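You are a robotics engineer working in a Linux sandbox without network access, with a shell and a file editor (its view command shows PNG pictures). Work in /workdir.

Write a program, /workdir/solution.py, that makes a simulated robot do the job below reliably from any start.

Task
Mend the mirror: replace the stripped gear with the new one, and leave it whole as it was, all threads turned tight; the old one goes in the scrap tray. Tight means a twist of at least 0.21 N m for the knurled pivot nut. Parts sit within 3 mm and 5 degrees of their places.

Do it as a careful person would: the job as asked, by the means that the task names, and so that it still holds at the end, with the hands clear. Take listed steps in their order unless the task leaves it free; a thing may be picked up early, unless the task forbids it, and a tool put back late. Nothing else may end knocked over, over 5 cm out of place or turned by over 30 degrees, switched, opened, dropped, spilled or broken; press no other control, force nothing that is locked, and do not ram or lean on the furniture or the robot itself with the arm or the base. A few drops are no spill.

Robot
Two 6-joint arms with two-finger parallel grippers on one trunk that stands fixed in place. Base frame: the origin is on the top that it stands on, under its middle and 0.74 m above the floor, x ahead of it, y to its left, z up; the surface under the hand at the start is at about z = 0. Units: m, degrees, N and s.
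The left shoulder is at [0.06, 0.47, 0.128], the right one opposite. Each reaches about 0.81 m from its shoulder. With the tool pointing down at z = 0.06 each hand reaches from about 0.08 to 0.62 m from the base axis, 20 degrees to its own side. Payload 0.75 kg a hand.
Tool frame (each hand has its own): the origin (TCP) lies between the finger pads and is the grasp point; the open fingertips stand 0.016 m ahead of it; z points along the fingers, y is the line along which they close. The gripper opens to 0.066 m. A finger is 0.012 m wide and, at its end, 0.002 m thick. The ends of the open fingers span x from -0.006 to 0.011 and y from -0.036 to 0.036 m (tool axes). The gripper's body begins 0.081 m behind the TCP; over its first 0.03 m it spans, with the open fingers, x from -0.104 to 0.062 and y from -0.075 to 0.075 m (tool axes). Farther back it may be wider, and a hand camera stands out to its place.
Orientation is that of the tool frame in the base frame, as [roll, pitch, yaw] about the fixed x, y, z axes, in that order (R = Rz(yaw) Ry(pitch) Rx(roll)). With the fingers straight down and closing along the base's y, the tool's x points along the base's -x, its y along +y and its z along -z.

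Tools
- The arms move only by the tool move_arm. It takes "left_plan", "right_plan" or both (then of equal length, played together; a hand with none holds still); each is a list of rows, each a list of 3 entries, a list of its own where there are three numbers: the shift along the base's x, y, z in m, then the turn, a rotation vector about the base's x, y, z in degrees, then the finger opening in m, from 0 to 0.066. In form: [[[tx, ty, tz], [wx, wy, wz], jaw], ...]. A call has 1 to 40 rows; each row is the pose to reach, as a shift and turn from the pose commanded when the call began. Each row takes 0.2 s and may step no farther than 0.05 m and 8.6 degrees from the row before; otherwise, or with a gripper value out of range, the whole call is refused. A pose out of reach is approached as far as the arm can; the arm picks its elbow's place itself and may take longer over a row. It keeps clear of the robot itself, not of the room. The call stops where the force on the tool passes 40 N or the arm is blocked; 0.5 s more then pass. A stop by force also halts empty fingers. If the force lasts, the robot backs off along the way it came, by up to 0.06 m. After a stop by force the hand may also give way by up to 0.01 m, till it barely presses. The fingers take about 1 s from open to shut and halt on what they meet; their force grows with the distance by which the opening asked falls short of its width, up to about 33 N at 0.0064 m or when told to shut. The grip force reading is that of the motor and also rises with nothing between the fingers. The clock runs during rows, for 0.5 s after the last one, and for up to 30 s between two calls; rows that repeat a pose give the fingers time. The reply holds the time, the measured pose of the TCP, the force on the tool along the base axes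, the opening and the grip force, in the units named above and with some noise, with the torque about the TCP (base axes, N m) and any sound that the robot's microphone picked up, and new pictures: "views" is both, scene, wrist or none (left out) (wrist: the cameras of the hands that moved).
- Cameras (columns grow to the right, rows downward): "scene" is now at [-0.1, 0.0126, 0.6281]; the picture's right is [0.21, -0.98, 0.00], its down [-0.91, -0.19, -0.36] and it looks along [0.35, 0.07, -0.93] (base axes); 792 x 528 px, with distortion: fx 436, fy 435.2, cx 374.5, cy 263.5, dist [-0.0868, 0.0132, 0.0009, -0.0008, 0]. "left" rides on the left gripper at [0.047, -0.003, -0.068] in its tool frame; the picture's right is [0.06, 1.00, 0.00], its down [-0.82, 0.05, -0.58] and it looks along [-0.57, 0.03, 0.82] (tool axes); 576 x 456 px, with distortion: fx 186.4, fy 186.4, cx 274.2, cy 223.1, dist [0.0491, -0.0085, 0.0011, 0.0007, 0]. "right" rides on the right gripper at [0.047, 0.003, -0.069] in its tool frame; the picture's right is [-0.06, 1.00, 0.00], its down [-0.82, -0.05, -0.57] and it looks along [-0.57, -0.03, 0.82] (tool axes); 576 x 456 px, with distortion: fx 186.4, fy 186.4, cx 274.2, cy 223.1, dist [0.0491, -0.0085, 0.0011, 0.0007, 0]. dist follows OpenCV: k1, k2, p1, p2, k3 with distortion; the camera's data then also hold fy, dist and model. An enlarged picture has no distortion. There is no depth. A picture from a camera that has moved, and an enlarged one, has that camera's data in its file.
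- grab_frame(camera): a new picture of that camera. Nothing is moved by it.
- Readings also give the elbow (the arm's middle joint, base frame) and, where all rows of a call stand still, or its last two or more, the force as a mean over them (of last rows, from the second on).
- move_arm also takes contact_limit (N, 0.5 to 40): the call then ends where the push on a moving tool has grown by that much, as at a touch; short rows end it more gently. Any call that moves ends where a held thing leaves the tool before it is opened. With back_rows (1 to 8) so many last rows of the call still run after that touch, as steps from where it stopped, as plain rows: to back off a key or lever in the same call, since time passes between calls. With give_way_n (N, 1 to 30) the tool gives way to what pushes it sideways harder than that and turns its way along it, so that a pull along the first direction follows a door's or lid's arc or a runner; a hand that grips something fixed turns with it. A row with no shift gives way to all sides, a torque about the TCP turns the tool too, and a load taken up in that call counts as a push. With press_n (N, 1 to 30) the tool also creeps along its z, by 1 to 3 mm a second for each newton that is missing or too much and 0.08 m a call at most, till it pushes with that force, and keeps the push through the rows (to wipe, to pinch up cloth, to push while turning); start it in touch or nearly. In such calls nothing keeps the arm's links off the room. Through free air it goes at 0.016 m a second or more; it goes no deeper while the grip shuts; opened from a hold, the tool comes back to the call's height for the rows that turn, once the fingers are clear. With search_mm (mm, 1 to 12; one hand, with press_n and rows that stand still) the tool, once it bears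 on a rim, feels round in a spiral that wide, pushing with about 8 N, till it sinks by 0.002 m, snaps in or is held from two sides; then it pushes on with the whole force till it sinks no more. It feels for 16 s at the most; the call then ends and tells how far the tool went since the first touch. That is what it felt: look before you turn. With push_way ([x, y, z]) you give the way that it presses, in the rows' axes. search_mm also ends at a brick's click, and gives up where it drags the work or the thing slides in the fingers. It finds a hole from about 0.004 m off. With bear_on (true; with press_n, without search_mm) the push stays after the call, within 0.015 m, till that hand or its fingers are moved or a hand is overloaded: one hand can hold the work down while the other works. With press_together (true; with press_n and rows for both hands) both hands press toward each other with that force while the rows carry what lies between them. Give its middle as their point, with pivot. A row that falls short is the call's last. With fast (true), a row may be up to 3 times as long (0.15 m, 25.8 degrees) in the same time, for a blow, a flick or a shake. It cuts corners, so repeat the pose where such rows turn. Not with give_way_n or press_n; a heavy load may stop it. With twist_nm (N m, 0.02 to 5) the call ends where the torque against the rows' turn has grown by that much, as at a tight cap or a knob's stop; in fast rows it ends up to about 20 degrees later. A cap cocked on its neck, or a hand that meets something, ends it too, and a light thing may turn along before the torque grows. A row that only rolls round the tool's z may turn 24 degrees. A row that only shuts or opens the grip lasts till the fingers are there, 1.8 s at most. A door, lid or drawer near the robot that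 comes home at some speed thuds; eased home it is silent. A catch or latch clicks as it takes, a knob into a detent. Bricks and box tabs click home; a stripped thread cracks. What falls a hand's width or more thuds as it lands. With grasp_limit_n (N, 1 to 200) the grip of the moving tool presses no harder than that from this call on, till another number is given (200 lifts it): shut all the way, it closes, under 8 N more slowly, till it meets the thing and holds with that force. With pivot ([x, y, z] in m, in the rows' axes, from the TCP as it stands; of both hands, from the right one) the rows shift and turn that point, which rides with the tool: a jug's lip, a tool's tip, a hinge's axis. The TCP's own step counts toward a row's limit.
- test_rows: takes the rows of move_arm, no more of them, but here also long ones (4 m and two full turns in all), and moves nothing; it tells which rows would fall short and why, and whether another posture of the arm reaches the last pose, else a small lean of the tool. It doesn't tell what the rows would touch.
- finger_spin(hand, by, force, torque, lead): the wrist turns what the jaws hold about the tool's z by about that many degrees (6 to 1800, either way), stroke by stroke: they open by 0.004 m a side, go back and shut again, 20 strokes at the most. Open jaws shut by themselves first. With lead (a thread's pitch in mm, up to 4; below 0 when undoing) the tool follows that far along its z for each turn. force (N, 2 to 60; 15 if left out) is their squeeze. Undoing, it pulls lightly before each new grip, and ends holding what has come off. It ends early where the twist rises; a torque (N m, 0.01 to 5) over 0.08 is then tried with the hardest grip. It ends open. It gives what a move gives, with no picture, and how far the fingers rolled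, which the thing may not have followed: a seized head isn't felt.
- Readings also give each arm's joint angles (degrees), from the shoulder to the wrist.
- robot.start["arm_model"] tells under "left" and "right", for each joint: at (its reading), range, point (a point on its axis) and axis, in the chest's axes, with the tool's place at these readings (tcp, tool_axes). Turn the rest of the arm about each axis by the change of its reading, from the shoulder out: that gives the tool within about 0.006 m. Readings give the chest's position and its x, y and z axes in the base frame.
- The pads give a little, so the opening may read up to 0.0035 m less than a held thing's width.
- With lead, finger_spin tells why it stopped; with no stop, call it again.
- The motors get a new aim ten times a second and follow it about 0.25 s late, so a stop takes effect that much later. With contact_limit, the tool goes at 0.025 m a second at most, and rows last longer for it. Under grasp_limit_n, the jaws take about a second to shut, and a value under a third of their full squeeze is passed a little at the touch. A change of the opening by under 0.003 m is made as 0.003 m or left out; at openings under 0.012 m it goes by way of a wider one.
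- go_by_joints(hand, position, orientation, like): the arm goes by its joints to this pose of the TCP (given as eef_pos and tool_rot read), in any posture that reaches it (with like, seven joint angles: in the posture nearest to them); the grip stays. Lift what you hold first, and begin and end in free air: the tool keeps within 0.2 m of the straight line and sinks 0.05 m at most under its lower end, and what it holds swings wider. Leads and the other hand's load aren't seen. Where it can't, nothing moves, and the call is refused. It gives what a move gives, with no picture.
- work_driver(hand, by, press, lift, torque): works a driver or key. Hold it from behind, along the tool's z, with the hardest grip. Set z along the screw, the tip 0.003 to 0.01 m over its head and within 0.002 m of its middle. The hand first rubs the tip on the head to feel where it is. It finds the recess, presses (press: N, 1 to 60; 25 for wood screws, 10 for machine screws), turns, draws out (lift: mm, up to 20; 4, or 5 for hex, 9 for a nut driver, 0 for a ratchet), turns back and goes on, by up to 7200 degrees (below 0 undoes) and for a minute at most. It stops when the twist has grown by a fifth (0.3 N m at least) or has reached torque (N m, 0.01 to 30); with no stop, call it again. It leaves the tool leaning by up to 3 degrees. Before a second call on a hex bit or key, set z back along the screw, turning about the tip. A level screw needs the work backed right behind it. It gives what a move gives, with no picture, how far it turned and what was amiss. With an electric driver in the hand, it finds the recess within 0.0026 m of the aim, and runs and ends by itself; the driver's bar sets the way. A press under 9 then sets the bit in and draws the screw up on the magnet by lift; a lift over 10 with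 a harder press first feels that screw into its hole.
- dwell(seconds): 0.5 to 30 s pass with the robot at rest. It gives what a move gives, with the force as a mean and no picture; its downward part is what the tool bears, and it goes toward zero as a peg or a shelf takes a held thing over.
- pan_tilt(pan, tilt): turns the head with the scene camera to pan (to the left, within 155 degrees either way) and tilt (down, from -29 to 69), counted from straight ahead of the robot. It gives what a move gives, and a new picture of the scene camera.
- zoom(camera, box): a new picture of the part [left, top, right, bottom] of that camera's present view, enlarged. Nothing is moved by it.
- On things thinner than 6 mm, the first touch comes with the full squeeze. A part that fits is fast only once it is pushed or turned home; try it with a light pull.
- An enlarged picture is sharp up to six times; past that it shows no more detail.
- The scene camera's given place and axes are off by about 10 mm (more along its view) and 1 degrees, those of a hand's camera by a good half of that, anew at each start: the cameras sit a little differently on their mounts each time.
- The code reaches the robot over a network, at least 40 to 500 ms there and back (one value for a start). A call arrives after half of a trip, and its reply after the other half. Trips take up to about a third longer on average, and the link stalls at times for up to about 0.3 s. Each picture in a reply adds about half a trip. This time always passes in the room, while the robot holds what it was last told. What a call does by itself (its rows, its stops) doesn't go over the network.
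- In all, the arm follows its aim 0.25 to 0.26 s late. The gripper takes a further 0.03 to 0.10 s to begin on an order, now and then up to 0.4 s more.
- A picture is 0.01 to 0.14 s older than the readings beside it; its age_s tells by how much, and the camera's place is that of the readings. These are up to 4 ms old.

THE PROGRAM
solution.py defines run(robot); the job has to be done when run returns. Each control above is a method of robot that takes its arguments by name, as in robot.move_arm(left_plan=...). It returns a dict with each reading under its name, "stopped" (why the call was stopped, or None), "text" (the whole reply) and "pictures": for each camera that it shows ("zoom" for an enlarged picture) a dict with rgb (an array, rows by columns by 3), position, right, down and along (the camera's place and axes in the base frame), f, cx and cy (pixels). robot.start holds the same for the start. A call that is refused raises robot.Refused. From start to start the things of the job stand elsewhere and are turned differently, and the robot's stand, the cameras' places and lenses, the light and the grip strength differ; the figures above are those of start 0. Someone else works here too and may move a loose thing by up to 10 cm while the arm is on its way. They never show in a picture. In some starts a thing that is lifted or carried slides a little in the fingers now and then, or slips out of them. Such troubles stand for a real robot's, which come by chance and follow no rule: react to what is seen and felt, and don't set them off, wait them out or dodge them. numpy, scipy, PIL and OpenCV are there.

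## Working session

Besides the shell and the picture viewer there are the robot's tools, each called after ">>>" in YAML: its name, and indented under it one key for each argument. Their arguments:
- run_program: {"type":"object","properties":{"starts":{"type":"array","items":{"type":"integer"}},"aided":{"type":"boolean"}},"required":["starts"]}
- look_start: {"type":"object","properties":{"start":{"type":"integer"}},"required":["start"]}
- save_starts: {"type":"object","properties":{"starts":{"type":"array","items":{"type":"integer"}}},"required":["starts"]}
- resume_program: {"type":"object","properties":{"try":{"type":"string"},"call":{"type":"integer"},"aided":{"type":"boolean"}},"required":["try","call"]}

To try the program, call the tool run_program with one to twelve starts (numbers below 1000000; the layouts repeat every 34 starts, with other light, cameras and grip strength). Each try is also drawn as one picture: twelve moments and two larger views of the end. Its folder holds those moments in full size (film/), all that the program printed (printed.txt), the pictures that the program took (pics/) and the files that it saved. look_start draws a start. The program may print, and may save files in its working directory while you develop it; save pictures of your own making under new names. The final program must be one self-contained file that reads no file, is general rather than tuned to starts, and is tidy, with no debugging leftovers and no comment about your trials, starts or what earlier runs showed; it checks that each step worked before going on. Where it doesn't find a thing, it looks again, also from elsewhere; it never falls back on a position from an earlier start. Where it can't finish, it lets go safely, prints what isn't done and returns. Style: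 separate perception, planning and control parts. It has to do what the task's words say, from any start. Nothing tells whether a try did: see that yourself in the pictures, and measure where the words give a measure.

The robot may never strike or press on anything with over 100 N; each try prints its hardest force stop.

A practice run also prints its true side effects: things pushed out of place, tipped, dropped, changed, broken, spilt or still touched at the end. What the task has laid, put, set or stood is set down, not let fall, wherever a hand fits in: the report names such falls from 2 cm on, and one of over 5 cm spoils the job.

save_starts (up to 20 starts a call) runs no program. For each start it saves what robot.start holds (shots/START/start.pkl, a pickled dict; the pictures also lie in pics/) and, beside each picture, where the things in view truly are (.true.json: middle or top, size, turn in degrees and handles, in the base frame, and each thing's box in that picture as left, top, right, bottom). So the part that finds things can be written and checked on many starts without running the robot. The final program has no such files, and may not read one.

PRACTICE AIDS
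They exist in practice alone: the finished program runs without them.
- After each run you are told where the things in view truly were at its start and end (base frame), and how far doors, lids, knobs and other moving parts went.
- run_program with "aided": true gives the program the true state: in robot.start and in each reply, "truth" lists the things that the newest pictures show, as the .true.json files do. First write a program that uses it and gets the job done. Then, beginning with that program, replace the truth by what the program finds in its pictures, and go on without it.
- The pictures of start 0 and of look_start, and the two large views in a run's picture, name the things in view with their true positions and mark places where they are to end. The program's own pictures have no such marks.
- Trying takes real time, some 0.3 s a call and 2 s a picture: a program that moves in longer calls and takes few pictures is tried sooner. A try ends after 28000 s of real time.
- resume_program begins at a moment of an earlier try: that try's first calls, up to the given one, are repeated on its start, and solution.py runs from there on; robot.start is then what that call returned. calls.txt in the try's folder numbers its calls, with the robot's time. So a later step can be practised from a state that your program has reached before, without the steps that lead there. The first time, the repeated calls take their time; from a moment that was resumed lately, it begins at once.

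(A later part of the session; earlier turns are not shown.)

```bash
cd /workdir; grep -E "STOP|SHORT" runs/027_*/notes.txt | cut -c6-190 | head -30; grep -h fingers runs/027_*/notes.txt | grep -v TROUBLE | cut -d' ' -f4- | tr '\n' ' '
```

```text
027_start10/notes.txt:[581] STOP stopped in row 4 (right hand): the force on the tool passed its limit at 51 N (the readings are from after the stop); the commanded pose is now the me
027_start10/notes.txt:[582] STOP stopped in row 4 (right hand): the force on the tool passed its limit at 48 N (the readings are from after the stop); the commanded pose is now the me
027_start14/notes.txt:[361] STOP stopped in row 7 (right hand): the force on the tool passed its limit at 46 N (the readings are from after the stop); the commanded pose is now the me
027_start14/notes.txt:[362] STOP stopped in row 3 (right hand): the force on the tool passed its limit at 49 N (the readings are from after the stop); the commanded pose is now the me
027_start14/notes.txt:[429] STOP stopped in row 7 (right hand): the held thing left the tool; the commanded pose is now the measured one
027_start18/notes.txt:[147] SHORT test_rows row 26, 27, 28, 29, 30, 31, 32, 33, 34, 35, 36, 37, 38, 39, 40 (row 26: joint 6 at its end (1 is at the should
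027_start18/notes.txt:[148] SHORT test_rows row 39, 40 (row 39: the arm would meet the robot's body; short by 0.01 m and 0.0 degrees; no clear posture rea
027_start18/notes.txt:[149] SHORT test_rows row 37, 38, 39, 40 (row 37: joint 6 at its end (1 is at the shoulder); short by 0.004 m and 96.0 degrees; anot
027_start18/notes.txt:[318] STOP stopped in row 3 (left hand): the force on the tool passed its limit at 42 N (the readings are from after the stop); the commanded pose is now the mea
027_start19/notes.txt:[350] STOP stopped in row 6 (right hand): the force on the tool passed its limit at 51 N (the readings are from after the stop); the commanded pose is now the me
027_start19/notes.txt:[351] STOP stopped in row 3 (right hand): the force on the tool passed its limit at 44 N (the readings are from after the stop); the commanded pose is now the me
027_start37/notes.txt:[221] STOP stopped in row 7 (left hand): the held thing left the tool; the commanded pose is now the measured one
027_start52/notes.txt:[180] SHORT test_rows row 39, 40 (row 39: the arm would meet the robot's body; short by 0.004 m and 0.0 degrees; no clear posture re
[1.0] [0.98] [1.0] [1.0] [0.99] [1.0] [1.0] [1.0] [1.0] [1.0] [1.0] [1.0] [0.96] [1.0] [1.0] [1.0] [1.0] [1.0] [1.0] [1.0] [0.96] [1.0] [0.99] [1.0] 
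```

View /workdir/runs/027_start18/film.png

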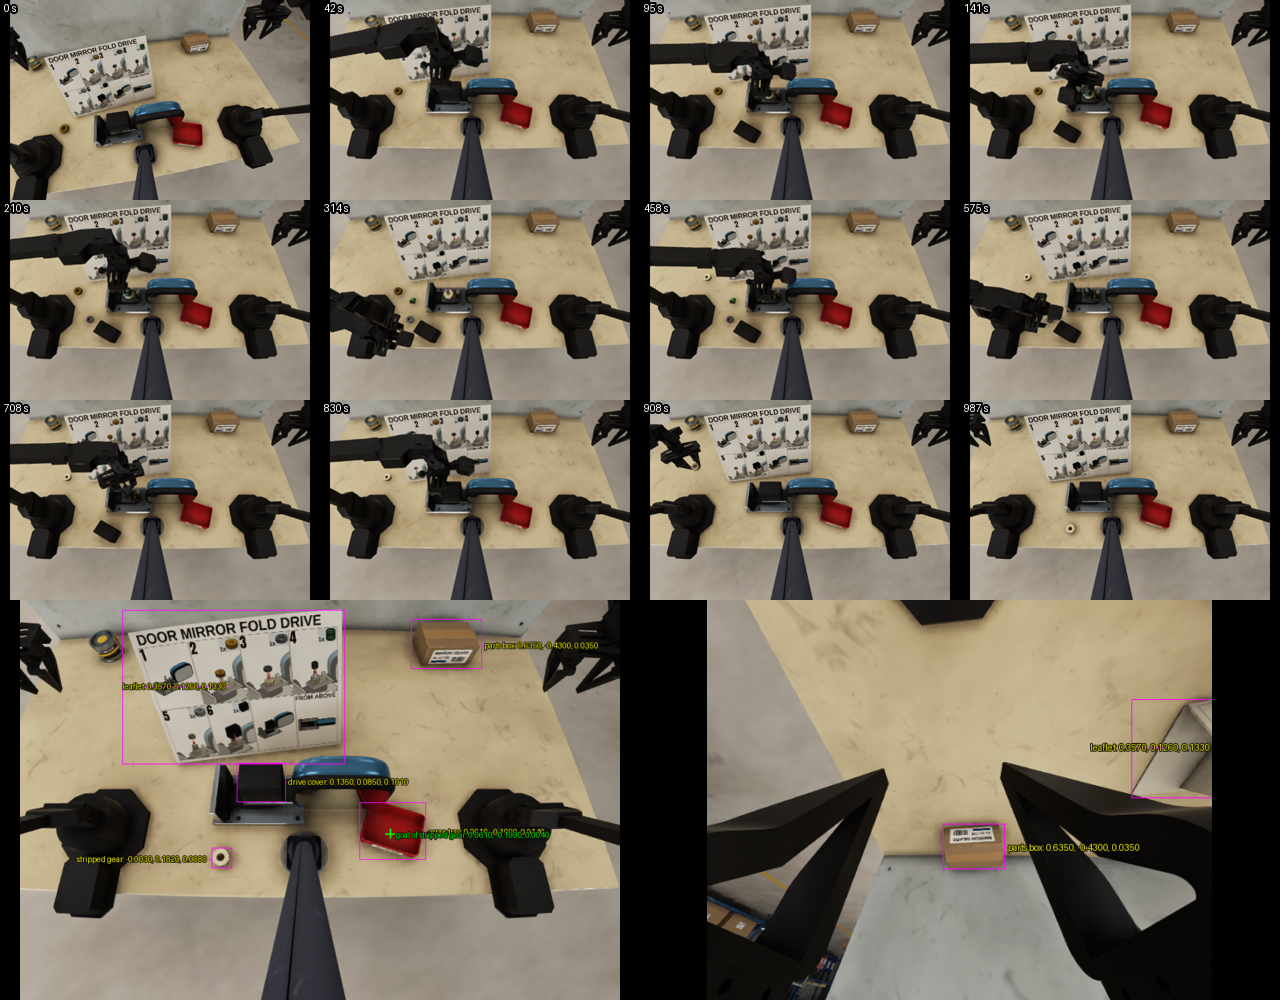

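```bash
cd /workdir && wc -l src/*.py && cat build.sh
```

```text
   299 src/a_base.py
   133 src/b_things.py
   241 src/c1_edges.py
   184 src/c2_models.py
   130 src/c3_scene.py
    58 src/d1_paths.py
   253 src/d2_plans.py
   197 src/e1_arm.py
   158 src/e2_hand.py
   149 src/f1_lookout.py
   130 src/f2_porter.py
   201 src/f3_fitter.py
   136 src/g_repair.py
  2269 total
#!/bin/sh
# usage: build.sh [extra dev files...]  -> solution.py
cat src/*.py "$@" > solution.py
```

```bash
cd /workdir && cat src/a_base.py src/b_things.py src/c1_edges.py
```

```text
"""Replace the stripped gear in a door mirror's fold drive.

The drive is a stack on a post (gear, thrust ring, spring, knurled nut) under a cover.
The arm on the post's side takes the stack apart and builds it up again with the new
gear; the old gear goes to the scrap tray, by way of the other arm where that is needed.

Parts of this file: geometry, the things, perception, planning, control, the job.
Units are metres, radians and newtons. Poses are 4 x 4 matrices.
"""
from contextlib import suppress
from copy import copy
from dataclasses import dataclass
from functools import partial
from itertools import product

import cv2
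import numpy as np
from scipy import ndimage
from scipy.optimize import least_squares
from scipy.spatial import Delaunay
from scipy.spatial.transform import Rotation


class Trouble(Exception):
    """A step could not be done."""


# ======================================================================================
# Geometry
# ======================================================================================

DEG = np.pi / 180
UP = np.array([0.0, 0.0, 1.0])


def turn(vector):
    """Rotation matrix of a rotation vector."""
    return cv2.Rodrigues(np.array(vector, float))[0]


def turn_vector(matrix):
    return Rotation.from_matrix(matrix).as_rotvec()


def about_z(angle):
    c, s = np.cos(angle), np.sin(angle)
    return np.array([[c, -s, 0], [s, c, 0], [0, 0, 1]])


def about_y(angle):
    c, s = np.cos(angle), np.sin(angle)
    return np.array([[c, 0, s], [0, 1, 0], [-s, 0, c]])


def pose(position=(0, 0, 0), axes=None):
    result = np.eye(4)
    result[:3, 3] = position
    if axes is not None:
        result[:3, :3] = axes
    return result


def inverse(frame):
    return pose(-frame[:3, :3].T @ frame[:3, 3], frame[:3, :3].T)


def place(frame, points):
    """Points given in a frame, seen from outside it."""
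    return np.asarray(points, float) @ frame[:3, :3].T + frame[:3, 3]


def shifted(frame, shift):
    return pose(shift) @ frame


def raised(frame, height):
    return shifted(frame, height * UP)


def nudged(frame, step):
    """The frame turned about its origin by step[:3] and shifted by step[3:]."""
    return pose(frame[:3, 3] + step[3:], turn(step[:3]) @ frame[:3, :3])


def spun(frame, angle, pivot):
    """The frame turned about the vertical through one of its own points."""
    middle = place(frame, pivot)
    return upright(middle, angle) @ shifted(frame, -middle)


def difference(frame, other):
    """The step that nudges the other frame onto this one."""
    return np.r_[turn_vector(frame[:3, :3] @ other[:3, :3].T), frame[:3, 3] - other[:3, 3]]


def upright(position, heading=0.0):
    return pose(position, about_z(heading))


def hanging(position, heading):
    """Tool pose with the fingers straight down and the tool's x along the heading."""
    return pose(position, about_z(heading) @ np.diag([1.0, -1.0, -1.0]))


def heading_of(frame):
    return np.arctan2(frame[1, 0], frame[0, 0])


def levelled(frame, height=0.0):
    """The frame stood upright at a height over the table."""
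    return upright([frame[0, 3], frame[1, 3], height], heading_of(frame))


def tilt_of(frame):
    """Angle between the frame's z axis and the vertical, up or down."""
    return np.arccos(min(1.0, abs(frame[2, 2])))


def is_level(frame):
    return tilt_of(frame) < 1e-4


def unit(vectors):
    return vectors / np.maximum(np.linalg.norm(vectors, axis=-1, keepdims=True), 1e-12)


def length(vector):
    return float(np.linalg.norm(vector))


def grid(*axes):
    return np.stack(np.meshgrid(*axes, indexing="ij"), -1).reshape(-1, len(axes))


def rounded(points, radius):
    """Points on a ball round each of these points."""
    return (np.asarray(points)[:, None] + radius * unit(grid(*[[-1.0, 0.0, 1.0]] * 3))).reshape(-1, 3)


class Kinematics:
    """One arm's chain: base, shoulder, elbow, forearm roll, wrist pitch, tool roll."""

    UPPER_ARM, FOREARM, HAND, CRANK = 0.3059, 0.300, 0.1997, 11.25 * DEG
    LOW = np.array([-170, -100, 20, -170, 12, -170]) * DEG
    HIGH = np.array([170, 68, 172, 170, 123, 170]) * DEG

    def __init__(self, side):
        self.shoulder = np.array([0.06, 0.47 * side, 0.128])

    def links(self, joints):
        """The elbow, the wrist and the tool's pose at these joint angles."""
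        base = about_z(joints[0])
        forearm = base @ about_y(joints[1] + joints[2])
        axes = forearm @ about_z(joints[3]) @ about_y(joints[4]) @ about_z(joints[5])
        elbow = self.shoulder + self.UPPER_ARM * (base @ about_y(joints[1] + self.CRANK))[:, 2]
        wrist = elbow + self.FOREARM * forearm[:, 2]
        return elbow, wrist, pose(wrist + self.HAND * axes[:, 2], axes)

    def tool(self, joints):
        return self.links(joints)[2]

    def joints(self, tool):
        """Joint angles for a tool pose, elbow up; the arm is stretched if it is too far."""
        upper, fore = self.UPPER_ARM, self.FOREARM
        wrist = tool[:3, 3] - self.HAND * tool[:3, 2] - self.shoulder
        bend = np.arccos(np.clip((wrist @ wrist - upper**2 - fore**2) / (2 * upper * fore), -1, 1))
        lean = (np.arctan2(np.hypot(*wrist[:2]), wrist[2])
                - np.arctan2(fore * np.sin(bend), upper + fore * np.cos(bend)))
        base = np.arctan2(wrist[1], wrist[0])
        rest = (about_z(base) @ about_y(lean + bend)).T @ tool[:3, :3]
        return np.array([base, lean - self.CRANK, bend + self.CRANK,
                         np.arctan2(rest[1, 2], rest[0, 2]), np.arccos(np.clip(rest[2, 2], -1, 1)),
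                         np.arctan2(rest[2, 1], -rest[2, 0])])

    def allows(self, joints):
        return bool(np.all(joints > self.LOW) and np.all(joints < self.HIGH))


class Solid:
    """A box, or an upright cylinder, about the origin of its frame."""

    def __init__(self, frame, half, round_=False, bevel=0.0):
        self.frame, self.half, self.round, self.bevel = frame, np.array(half, float), round_, bevel

    @classmethod
    def box(cls, low, high, bevel=0.0):
        low, high = np.array(low, float), np.array(high, float)
        return cls(pose((low + high) / 2), (high - low) / 2, bevel=bevel)

    @classmethod
    def drum(cls, x, y, radius, bottom, top):
        return cls(pose([x, y, (bottom + top) / 2]), [radius, radius, (top - bottom) / 2], True)

    def moved(self, frame):
        return Solid(frame @ self.frame, self.half, self.round, self.bevel)

    def grown(self, margin):
        return Solid(self.frame, self.half + margin, self.round, self.bevel)

    @property
    def top(self):
        return self.frame[2, 3] + abs(self.frame[2, :3]) @ self.half

    @property
    def corners(self):
        """Points whose convex hull is the solid."""
        if self.round:
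            ends = [circle(self.half[0], height, 16)[:, :3] for height in (-self.half[2], self.half[2])]
            return place(self.frame, np.vstack(ends))
        core = grid(*np.c_[self.bevel - self.half, self.half - self.bevel])
        return place(self.frame, rounded(core, self.bevel))

    def distance(self, points):
        """Distance of each point from the surface, below zero inside."""
        local = (points - self.frame[:3, 3]) @ self.frame[:3, :3]
        if self.round:
            over = np.stack([np.hypot(local[..., 0], local[..., 1]), abs(local[..., 2])], -1)
            over = over - self.half[1:]
        else:
            over = abs(local) - self.half + self.bevel
        outside = np.linalg.norm(np.maximum(over, 0), axis=-1)
        return outside + np.minimum(over.max(-1), 0) - self.bevel

    def hides(self, eye, points, slack=0.0012):
        """Whether the solid stands between the eye and each point."""
        start = place(inverse(self.frame), eye)
        way = (points - eye) @ self.frame[:3, :3]
        way = np.where(abs(way) < 1e-9, 1e-9, way)
        near, far = (-self.half - start) / way, (self.half - start) / way
        enter, leave = np.minimum(near, far).max(1), np.maximum(near, far).min(1)
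        if self.round:
            a, b = (way[:, :2] ** 2).sum(1), way[:, :2] @ start[:2]
            root = np.sqrt(np.maximum(b * b - a * (start[:2] @ start[:2] - self.half[0] ** 2), 0))
            enter, leave = np.maximum(enter, (-b - root) / a), np.minimum(leave, (-b + root) / a)
        return (enter < np.minimum(leave, 1 - slack / np.linalg.norm(way, axis=1))) & (leave > 0)


# An outline is an array with one row per edge sample: the point, the edge's direction
# and a shade. Seen along the edge from the camera's side, shade 1 means darker on the
# left, -1 darker on the right, and 0 that it may be either.

def segment(start, end, count, shade=0):
    start, end = np.array(start, float), np.array(end, float)
    share = (np.arange(count)[:, None] + 0.5) / count
    return np.c_[start + share * (end - start), np.tile(unit(end - start), (count, 1)),
                 np.full(count, shade)]


def circle(radius, height, count, shade=0, middle=(0.0, 0.0)):
    angle = np.arange(count) * 2 * np.pi / count
    cos, sin, flat = np.cos(angle), np.sin(angle), np.zeros(count)
    return np.c_[middle[0] + radius * cos, middle[1] + radius * sin, flat + height,
                 -sin, cos, flat, flat + shade]


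def polygon(corners, spacing, shade=0, trim=0.0):
    """The sides of a closed polygon, leaving out a length at each corner."""
    corners = np.array(corners, float)
    sides = []
    for start, end in zip(corners, np.roll(corners, -1, 0)):
        cut = trim * unit(end - start)
        count = max(1, round((length(end - start) - 2 * trim) / spacing))
        sides.append(segment(start + cut, end - cut, count, shade))
    return np.vstack(sides)


def rectangle(x0, x1, half_y, height, spacing, shade=0, trim=0.0):
    corners = [(x0, -half_y, height), (x1, -half_y, height), (x1, half_y, height), (x0, half_y, height)]
    return polygon(corners, spacing, shade, trim)


def moved_outline(frame, outline):
    return np.c_[place(frame, outline[:, :3]), outline[:, 3:6] @ frame[:3, :3].T, outline[:, 6]]


def box_outline(box, eye, spacing, shade=1, creases=False):
    """The silhouette of a box with rounded edges, and its creases if they are wanted."""
    viewer, core, edges = place(inverse(box.frame), eye), box.half - box.bevel, []
    for along, first, second in ((0, 1, 2), (1, 2, 0), (2, 0, 1)):
        for signs in ((1, 1), (1, -1), (-1, 1), (-1, -1)):
            corner, run = np.zeros(3), np.zeros(3)
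            corner[[first, second]], run[along] = core[[first, second]] * signs, core[along]
            facing = viewer[[first, second]] * signs > box.half[[first, second]]
            count = max(1, round(2 * core[along] / spacing))
            if facing[0] != facing[1]:
                outward = unit(np.cross(run, viewer - corner))
                if outward @ corner < 0:
                    outward, run = -outward, -run
                corner = corner + box.bevel * outward
                edges.append(segment(corner - run, corner + run, count, shade))
            elif facing[0] and creases:
                edges.append(segment(corner - run, corner + run, max(1, count // 2)))
    return moved_outline(box.frame, np.vstack(edges))


def unhidden(outline, eye, solids):
    hidden = np.any([solid.hides(eye, outline[:, :3]) for solid in solids], 0)
    return outline[~hidden]


# ======================================================================================
# The things
# ======================================================================================

# The fingers, in the tool frame. They taper toward their tips, which touch first.
WIDE_OPEN = 0.066
TIP_AHEAD, TIP_NEAR, TIP_FAR, TIP_THICKNESS = 0.016, 0.0087, -0.0011, 0.0019
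FINGER_BACK = np.array([-0.362, 0.1016, -1.0])
FINGER_RIDGE = np.array([0.2024, 0.44, -1.0])


def finger_corners(gap, depth):
    """Corners of the cross-section of the finger on the +y side, this far behind its tip."""
    far, inner = TIP_FAR + depth * FINGER_BACK[0], gap / 2 + depth * FINGER_BACK[1]
    near, outer = TIP_NEAR + depth * FINGER_RIDGE[0], gap / 2 + TIP_THICKNESS + depth * FINGER_RIDGE[1]
    return np.array([[x, y, TIP_AHEAD - depth] for x in (far, near) for y in (inner, outer)])


def hand_points(gap):
    """Points on the fingers, the gripper's body and the camera."""
    fingers = [finger_corners(gap, depth) * [1, side, 1] for side in (-1, 1) for depth in np.arange(0, 0.09, 0.008)]
    back = [-0.081, -0.11, -0.14]
    return np.vstack([*fingers,
                      grid([0.035, 0.066], [-0.024, 0.0, 0.024], [-0.056, -0.08]),
                      grid([-0.036, 0.0, 0.036], np.linspace(-0.076, 0.076, 7), back),
                      grid(np.linspace(-0.104, 0.068, 8), [-0.034, 0.0, 0.034], back)])


ARM_RADIUS = 0.042
ROBOT_BODY = (Solid.drum(0.0, 0.0, 0.054, 0.0, 0.05), Solid.drum(0.0, 0.0, 0.040, 0.0, 0.11),
              Solid.drum(-0.005, 0.0, 0.032, 0.0, 0.7),
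              *(Solid.drum(0.06, y, radius, 0.0, top)
                for y in (-0.47, 0.47) for radius, top in ((0.108, 0.022), (0.088, 0.06), (0.066, 0.17))),
              *(Solid.box([-0.14, y - 0.06, 0.0], [0.0, y + 0.06, 0.11]) for y in (-0.47, 0.47)))

# The scrap tray. Its frame lies on the table under its middle, x along its length.
TRAY = Solid.box([-0.065, -0.050, 0.0], [0.065, 0.050, 0.028])
TRAY_FLOOR = 0.004
TRAY_BOTTOM = Solid.box([-0.065, -0.050, 0.0], [0.065, 0.050, TRAY_FLOOR])
TRAY_WALLS = (*(Solid.box([x - 0.002, -0.050, 0.0], [x + 0.002, 0.050, 0.028]) for x in (-0.063, 0.063)),
              *(Solid.box([-0.065, y - 0.002, 0.0], [0.065, y + 0.002, 0.028]) for y in (-0.048, 0.048)))

# The board with the repair leaflet. Its frame lies under the middle of its front edge, x toward its back.
BOARD_LEAN = 27 * DEG
BOARD = (Solid.box([-0.008, -0.22, 0.0], [0.04, 0.22, 0.305]).moved(pose(axes=about_y(BOARD_LEAN))),
         Solid.box([0.07, -0.22, 0.0], [0.20, 0.22, 0.14]))

# The mirror on its plate. Its frame lies on the table under the post, x toward the mirror's head.
PLATE = Solid.box([-0.110, -0.062, 0.0], [0.1003, 0.062, 0.011])
BRACKET = Solid.box([-0.096, -0.058, 0.011], [-0.084, 0.058, 0.078])
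SAIL = Solid.box([-0.084, -0.050, 0.011], [-0.064, 0.055, 0.080])
STALK = Solid.box([-0.070, -0.032, 0.011], [0.060, 0.032, 0.052])
CARRIER = Solid.box([-0.031, -0.0291, 0.052], [0.085, 0.0291, 0.0594])
RIM = Solid.box([-0.0247, -0.0246, 0.0594], [0.0535, 0.0246, 0.0668])
MOTOR = Solid.drum(0.0413, 0.0, 0.010, 0.06, 0.096)
HEAD = Solid.box([0.070, -0.038, 0.048], [0.275, 0.040, 0.170], bevel=0.02)
BOLTS = grid([-0.050, 0.085], [-0.049, 0.049], [0.015])
POST_TOP, POST_RADIUS, SHANK_TOP, SHANK_RADIUS = 0.1316, 0.0053, 0.111, 0.008
SHANK = Solid.drum(0.0, 0.0, SHANK_RADIUS, 0.06, SHANK_TOP)
THREAD = Solid.drum(0.0, 0.0, POST_RADIUS - 0.0003, 0.06, POST_TOP)
MIRROR_BODY = (PLATE, BRACKET, SAIL, STALK, CARRIER, RIM, MOTOR, HEAD, SHANK, THREAD)


@dataclass(frozen=True, eq=False)
class Part:
    """A part of the drive. Its frame lies in the middle of its underside, z up.

    radius is half of its width in the grip, seat its height when mounted, and grip_height
    where the fingertips take it. likeness is the share of its outline that shows as edges
    in a good picture; rims are the circles at its top, as radius and depth.
    """
    name: str
    radius: float
    height: float
    seat: float
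    grip_height: float
    likeness: float
    rims: tuple = ()
    teeth: int = 0

    @property
    def body(self):
        if self is COVER:
            return Solid.box([-0.043, -0.028, 0.0], [0.043, 0.028, self.height], bevel=0.0045)
        return Solid.drum(0.0, 0.0, self.radius, 0.0, self.height)

    @property
    def points(self):
        """Points round its top and bottom edges."""
        if self is COVER:
            return grid(np.linspace(-0.043, 0.043, 5), [-0.028, 0.028], [0.0, self.height / 2, self.height])
        return np.vstack([circle(self.radius, height, 12)[:, :3] for height in (0.0, self.height)])

    @property
    def phases(self):
        """The turns at which its outline has to be tried."""
        return np.arange(4) * np.pi / 2 / self.teeth if self.teeth else [0.0]

    @property
    def opening(self):
        """How far the fingers open to pass it."""
        return min(WIDE_OPEN, 2 * self.radius + 0.018)

    @property
    def parting(self):
        """How far the fingers open to let go of it."""
        return min(WIDE_OPEN, 2 * self.radius + 0.009)

    @property
    def flip(self):
        """Its pose when it is turned over where it stands; all but the cover are the same either way up."""
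        return pose(self.height * UP, np.diag([1.0, -1.0, -1.0]))

    @property
    def on_side(self):
        """Its pose when it lies on its side where it stood."""
        return pose([-self.height / 2, 0.0, self.radius], about_y(np.pi / 2))

    @property
    def mounted(self):
        """Its pose in the mirror's frame."""
        return pose([0.016 if self is COVER else 0.0, 0.0, self.seat])


OLD_GEAR = Part("stripped gear", 0.020, 0.015, 0.068, 0.005, 0.80, ((0.0091, 0.0),), 24)
NEW_GEAR = Part("new gear", 0.020, 0.015, 0.068, 0.005, 0.92, ((0.0091, 0.0),), 24)
RING = Part("thrust ring", 0.018, 0.010, 0.083, 0.003, 0.85,
            ((0.018, 0.0007), (0.0173, 0.0), (0.0095, 0.0), (0.0082, 0.001)))
SPRING = Part("pivot spring", 0.014, 0.024, 0.093, 0.011, 0.88, ((0.0138, 0.0015), (0.0108, 0.0015)))
NUT = Part("pivot nut", 0.016, 0.014, 0.1168, 0.003, 0.85,
           ((0.016, 0.0005), (0.0155, 0.0), (0.0072, 0.0), (0.0063, 0.0009)))
COVER = Part("drive cover", 0.028, 0.078, 0.0622, 0.050, 0.98)

# ======================================================================================
# Perception
# ======================================================================================

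class Shot:
    """A picture with its lens, the camera's pose, and a mask of what is not the robot's hand."""

    def __init__(self, picture, frame=None):
        self.rgb = np.asarray(picture["rgb"])
        self.size = np.array(self.rgb.shape[1::-1])
        self.focal = np.array([picture["f"], picture.get("fy", picture["f"])], float)
        self.middle = np.array([picture["cx"], picture["cy"]], float)
        self.dist = np.array(picture.get("dist", np.zeros(5)), float)
        self.frame = self.given_frame(picture) if frame is None else frame
        self.free = np.ones(self.rgb.shape[:2], bool)
        level = max(60.0, float(np.percentile(self.rgb, 92)))
        self.tone = cv2.GaussianBlur(np.sqrt(self.rgb.astype(np.float32) / level + 0.01), (0, 0), 0.8)

    @staticmethod
    def given_frame(picture):
        left, _, right = np.linalg.svd(np.c_[picture["right"], picture["down"], picture["along"]])
        return pose(picture["position"], left @ right)

    @property
    def eye(self):
        return self.frame[:3, 3]

    def within(self, frame):
        """The same shot with its pose given in another frame."""
        shot = copy(self)
        shot.frame = inverse(frame) @ self.frame
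        return shot

    def without(self, solids, margin=0.0):
        """The same shot with these solids left out."""
        shot = copy(self)
        shot.mask_out(*(solid.grown(margin).corners for solid in solids))
        return shot

    def mask_out(self, *hulls):
        """Leave out the pixels that the convex hulls of these sets of points cover."""
        covered = np.zeros(self.free.shape, np.uint8)
        for points in hulls:
            if ((points - self.eye) @ self.frame[:3, 2]).min() > 0.005:
                corners = np.rint(np.clip(self.project(points), -3000, 3000)).astype(np.int32)
                cv2.fillConvexPoly(covered, cv2.convexHull(corners), 1)
        self.free = self.free & (cv2.dilate(covered, np.ones((7, 7), np.uint8)) == 0)

    def project(self, points):
        local = (np.asarray(points, float) - self.eye) @ self.frame[:3, :3]
        depth = np.maximum(local[..., 2], 1e-4)
        x, y = local[..., 0] / depth, local[..., 1] / depth
        if self.dist.any():
            k1, k2, p1, p2 = self.dist[:4]
            r = np.minimum(x * x + y * y, 5.0)
            gain = 1 + k1 * r + k2 * r * r
            x, y = (x * gain + 2 * p1 * x * y + p2 * (r + 2 * x * x),
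                    y * gain + 2 * p2 * x * y + p1 * (r + 2 * y * y))
        return np.stack([x, y], -1) * self.focal + self.middle

    def rays(self, pixels):
        lens = np.array([[self.focal[0], 0, self.middle[0]], [0, self.focal[1], self.middle[1]], [0, 0, 1]])
        flat = cv2.undistortPoints(np.array(pixels, float).reshape(-1, 1, 2), lens, self.dist).reshape(-1, 2)
        return np.c_[flat, np.ones(len(flat))] @ self.frame[:3, :3].T

    def on_level(self, pixels, height):
        """Where the pixels' rays meet a horizontal plane."""
        rays = self.rays(pixels)
        return self.eye + rays * ((height - self.eye[2]) / np.minimum(rays[:, 2], -1e-3))[:, None]

    def cells(self, pixels):
        """Row and column indices of pixels, held inside the picture."""
        whole = np.clip(np.rint(pixels), 0, self.size - 1).astype(int)
        return whole[..., 1], whole[..., 0]

    def shows(self, pixels, border=3):
        inside = np.all((pixels > border) & (pixels < self.size - 1 - border), -1)
        return inside & self.free[self.cells(pixels)]

    def sample(self, image, pixels):
        pixels = np.clip(pixels, -1e4, 1e4).astype(np.float32)
        return cv2.remap(image, pixels[..., 0], pixels[..., 1], cv2.INTER_LINEAR,
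                         borderMode=cv2.BORDER_REPLICATE)

    def trace(self, outline):
        """Pixels of an outline's samples, and the unit normals of its image there."""
        pixels = self.project(outline[:, :3])
        along = unit(self.project(outline[:, :3] + 1e-5 * outline[:, 3:6]) - pixels)
        return pixels, np.c_[-along[:, 1], along[:, 0]]

    def edges_near(self, pixels, normals, shades, reach):
        """For each pixel, the offset along its normal to the likeliest edge, and its strength."""
        steps = np.arange(-reach - 1, reach + 1.01, 0.5)
        along = np.c_[normals[:, 1], -normals[:, 0]]
        lines = pixels[:, None] + steps[:, None] * normals[:, None]
        profile = sum(self.sample(self.tone, lines + side * along[:, None]) for side in (-1.5, 0, 1.5)) / 3
        slope, steps = profile[:, 2:] - profile[:, :-2], steps[1:-1]
        strength = np.linalg.norm(slope, axis=2)
        strength[slope.sum(2) * shades[:, None] < 0] = 0
        peak = np.zeros(strength.shape, bool)
        peak[:, 1:-1] = (strength[:, 1:-1] >= strength[:, 2:]) & (strength[:, 1:-1] > strength[:, :-2])
        merit = np.sqrt(strength) * np.exp(-0.5 * (steps / (0.7 * reach)) ** 2) * peak
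        best = np.clip(merit.argmax(1), 1, len(steps) - 2)
        rows = np.arange(len(best))
        before, at, after = (strength[rows, best + k] for k in (-1, 0, 1))
        refine = 0.25 * (before - after) / np.minimum(before - 2 * at + after, -1e-9)
        return steps[best] + np.clip(refine, -0.5, 0.5), at * peak[rows, best]

    def slopes(self, blur):
        """Brightness gradient of the picture, softly capped, for a search that tolerates offsets."""
        grey = cv2.GaussianBlur(self.tone.mean(2), (0, 0), blur)
        slope = np.stack([cv2.Sobel(grey, cv2.CV_32F, 1, 0), cv2.Sobel(grey, cv2.CV_32F, 0, 1)], -1)
        slope *= blur / 8
        return slope / (np.linalg.norm(slope, axis=2, keepdims=True) + 0.03) * self.free[..., None]


@dataclass
class Fit:
    """A pose found in pictures; support is the share of the visible outline that lies on edges."""
    frame: np.ndarray
    support: float
    seen: int

    @property
    def merit(self):
        return self.support * self.seen / (self.seen + 20)


FAINTEST_EDGE = 0.02


def visible_edges(shot, outline_of, frame):
    """The samples of a thing's outline that the shot can show: outline, pixels and normals."""
    outline = moved_outline(frame, outline_of(place(inverse(frame), shot.eye)))
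    pixels, normals = shot.trace(outline)
    shown = shot.shows(pixels)
    return outline[shown], pixels[shown], normals[shown]


def fit_outline(views, start, spread, reaches, expected=None):
    """Refine a pose until the outlines lie on the pictures' edges.

    views holds (shot, outline_of) pairs, where outline_of gives the outline that an eye
    at some place in the thing's frame sees. spread is how far the pose may be from the
    expected one, in turn and shift; reaches are the search widths in pixels, round by round.
    """
    frame, expected = start, start if expected is None else expected
    stiffness = np.diag(np.asarray(spread, float) ** -2)
    hits = []
    for reach in reaches:
        slopes, offsets, hits = [], [], []
        for shot, outline_of in views:
            outline, pixels, normals = visible_edges(shot, outline_of, frame)
            if not len(outline):
                continue
            offset, strength = shot.edges_near(pixels, normals, outline[:, 6], reach)
            found = strength > FAINTEST_EDGE
            pull = np.stack([((shot.project(outline[:, :3] + 1e-5 * axis) - pixels) * normals).sum(1)
                             for axis in np.eye(3)], 1) / 1e-5
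            slopes.append(np.c_[np.cross(outline[:, :3] - frame[:3, 3], pull), pull][found])
            offsets.append(offset[found])
            hits.append(found & (abs(offset) < 1.2))
        if not slopes:
            return Fit(frame, 0.0, 0)
        slopes, offsets, step = np.vstack(slopes), np.concatenate(offsets), np.zeros(6)
        away = difference(frame, expected)
        for scale in np.maximum(reach * np.array([0.5, 0.35, 0.25, 0.2]), 0.5):
            weights = 1 / (1 + ((offsets - slopes @ step) / scale) ** 2) / (2 * scale) ** 2
            step = np.linalg.solve(slopes.T @ (weights[:, None] * slopes) + stiffness,
                                   slopes.T @ (weights * offsets) - stiffness @ away)
        frame = nudged(frame, step)
    hits = np.concatenate(hits)
    return Fit(frame, float(hits.mean()), len(hits))


def best_shifts(shot, outline_of, frame, shifts, count, blur=2.0, slopes=None):
    """The few shifts of a pose, far apart in the picture, at which its outline best meets edges."""
    outline = moved_outline(frame, outline_of(place(inverse(frame), shot.eye)))
    outline = outline[::max(1, len(outline) // 160)]
    normals = shot.trace(outline)[1]
    pixels = shot.project(outline[None, :, :3] + shifts[:, None])
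    slopes = shot.slopes(blur) if slopes is None else slopes
    across = (slopes[shot.cells(pixels)] * normals).sum(2)
    shown = shot.shows(pixels)
    merits = (np.where(outline[:, 6] == 0, 0.6 * abs(across), across * outline[:, 6]) * shown).sum(1)
    merits = merits / (shown.sum(1) + 0.25 * len(outline))
    probes, chosen = pixels[:, ::len(outline) // 6], []
    for _ in range(count):
        best = int(merits.argmax())
        chosen.append((float(merits[best]), shifted(frame, shifts[best])))
        merits = np.where(abs(probes - probes[best]).max((1, 2)) < 2.5 * blur, -1, merits)
    return chosen


def search_outline(shot, outline_of, guesses, within, spread, blur=2.5):
    """Fits of an outline, best first, within some distance sideways and in height of any of several guesses."""
    step = max(within[0] / 40, 0.8 * blur * length(shot.eye - guesses[0][:3, 3]) / shot.focal[0])
    across = np.arange(-within[0], within[0] + step / 2, step)
    shifts, slopes = grid(across, across, np.unique([-within[1], 0, within[1]])), shot.slopes(blur)
    starts = [start for guess in guesses for start in best_shifts(shot, outline_of, guess, shifts, 2, blur, slopes)]
    starts.sort(key=lambda start: -start[0])
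    fits = [fit_outline([(shot, outline_of)], start, spread, (10, 7, 5, 3, 2, 2)) for _, start in starts[:6]]
    return sorted(fits, key=lambda fit: -fit.merit)


# ---- The hand as its own camera sees it ----------------------------------------------

def finger_outline(gap):
    """The fingers' edges against the background, in the tool frame."""
    edges = []
    for side in (-1, 1):
        near = np.array([TIP_NEAR, side * gap / 2, TIP_AHEAD])
        far = np.array([TIP_FAR, side * gap / 2, TIP_AHEAD])
        back, ridge = FINGER_BACK * [1, side, 1], FINGER_RIDGE * [1, side, 1]
        outer = near + [0, side * TIP_THICKNESS, 0]
        edges += [segment(near - [0.001, 0, 0], far + [0.001, 0, 0], 8, side),
                  segment(far + 0.001 * back, far + 0.045 * back, 30, side),
                  segment(outer + 0.001 * ridge, outer + 0.025 * ridge, 24, -side)]
    return np.vstack(edges)


def mask_fingers(shot, tool, gap):
    slices = [np.vstack([finger_corners(gap, depth), finger_corners(gap, depth + 0.005)])
              for depth in np.arange(0, 0.061, 0.005)]
    shot.mask_out(*(place(tool, corners * [1, side, 1]) for corners in slices for side in (-1, 1)))


def find_fingers(shots, gaps):
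    """Where the tool frame truly lies, from shots whose poses are given in the supposed tool frame."""
    views = [(shot, lambda eye, gap=gap: finger_outline(gap)) for shot, gap in zip(shots, gaps)]
    across = np.arange(-0.016, 0.0161, 0.001)
    shifts = grid(across, across, np.arange(-0.028, 0.0281, 0.002)) @ shots[0].frame[:3, :3].T
    starts = [start for view in views for _, start in best_shifts(*view, np.eye(4), shifts, 4, blur=3.0)]
    best = Fit(np.eye(4), 0.0, 0)
    for _ in range(3):
        fits = [fit_outline(views, start, [0.012] * 3 + [0.01] * 3, (14, 10, 7, 5, 3, 2, 2), np.eye(4))
                for start in starts]
        best = max([best, *fits], key=lambda fit: fit.support)
        starts = [shifted(best.frame, step) for step in 0.003 * np.vstack([np.eye(3), -np.eye(3)])]
    return best
```

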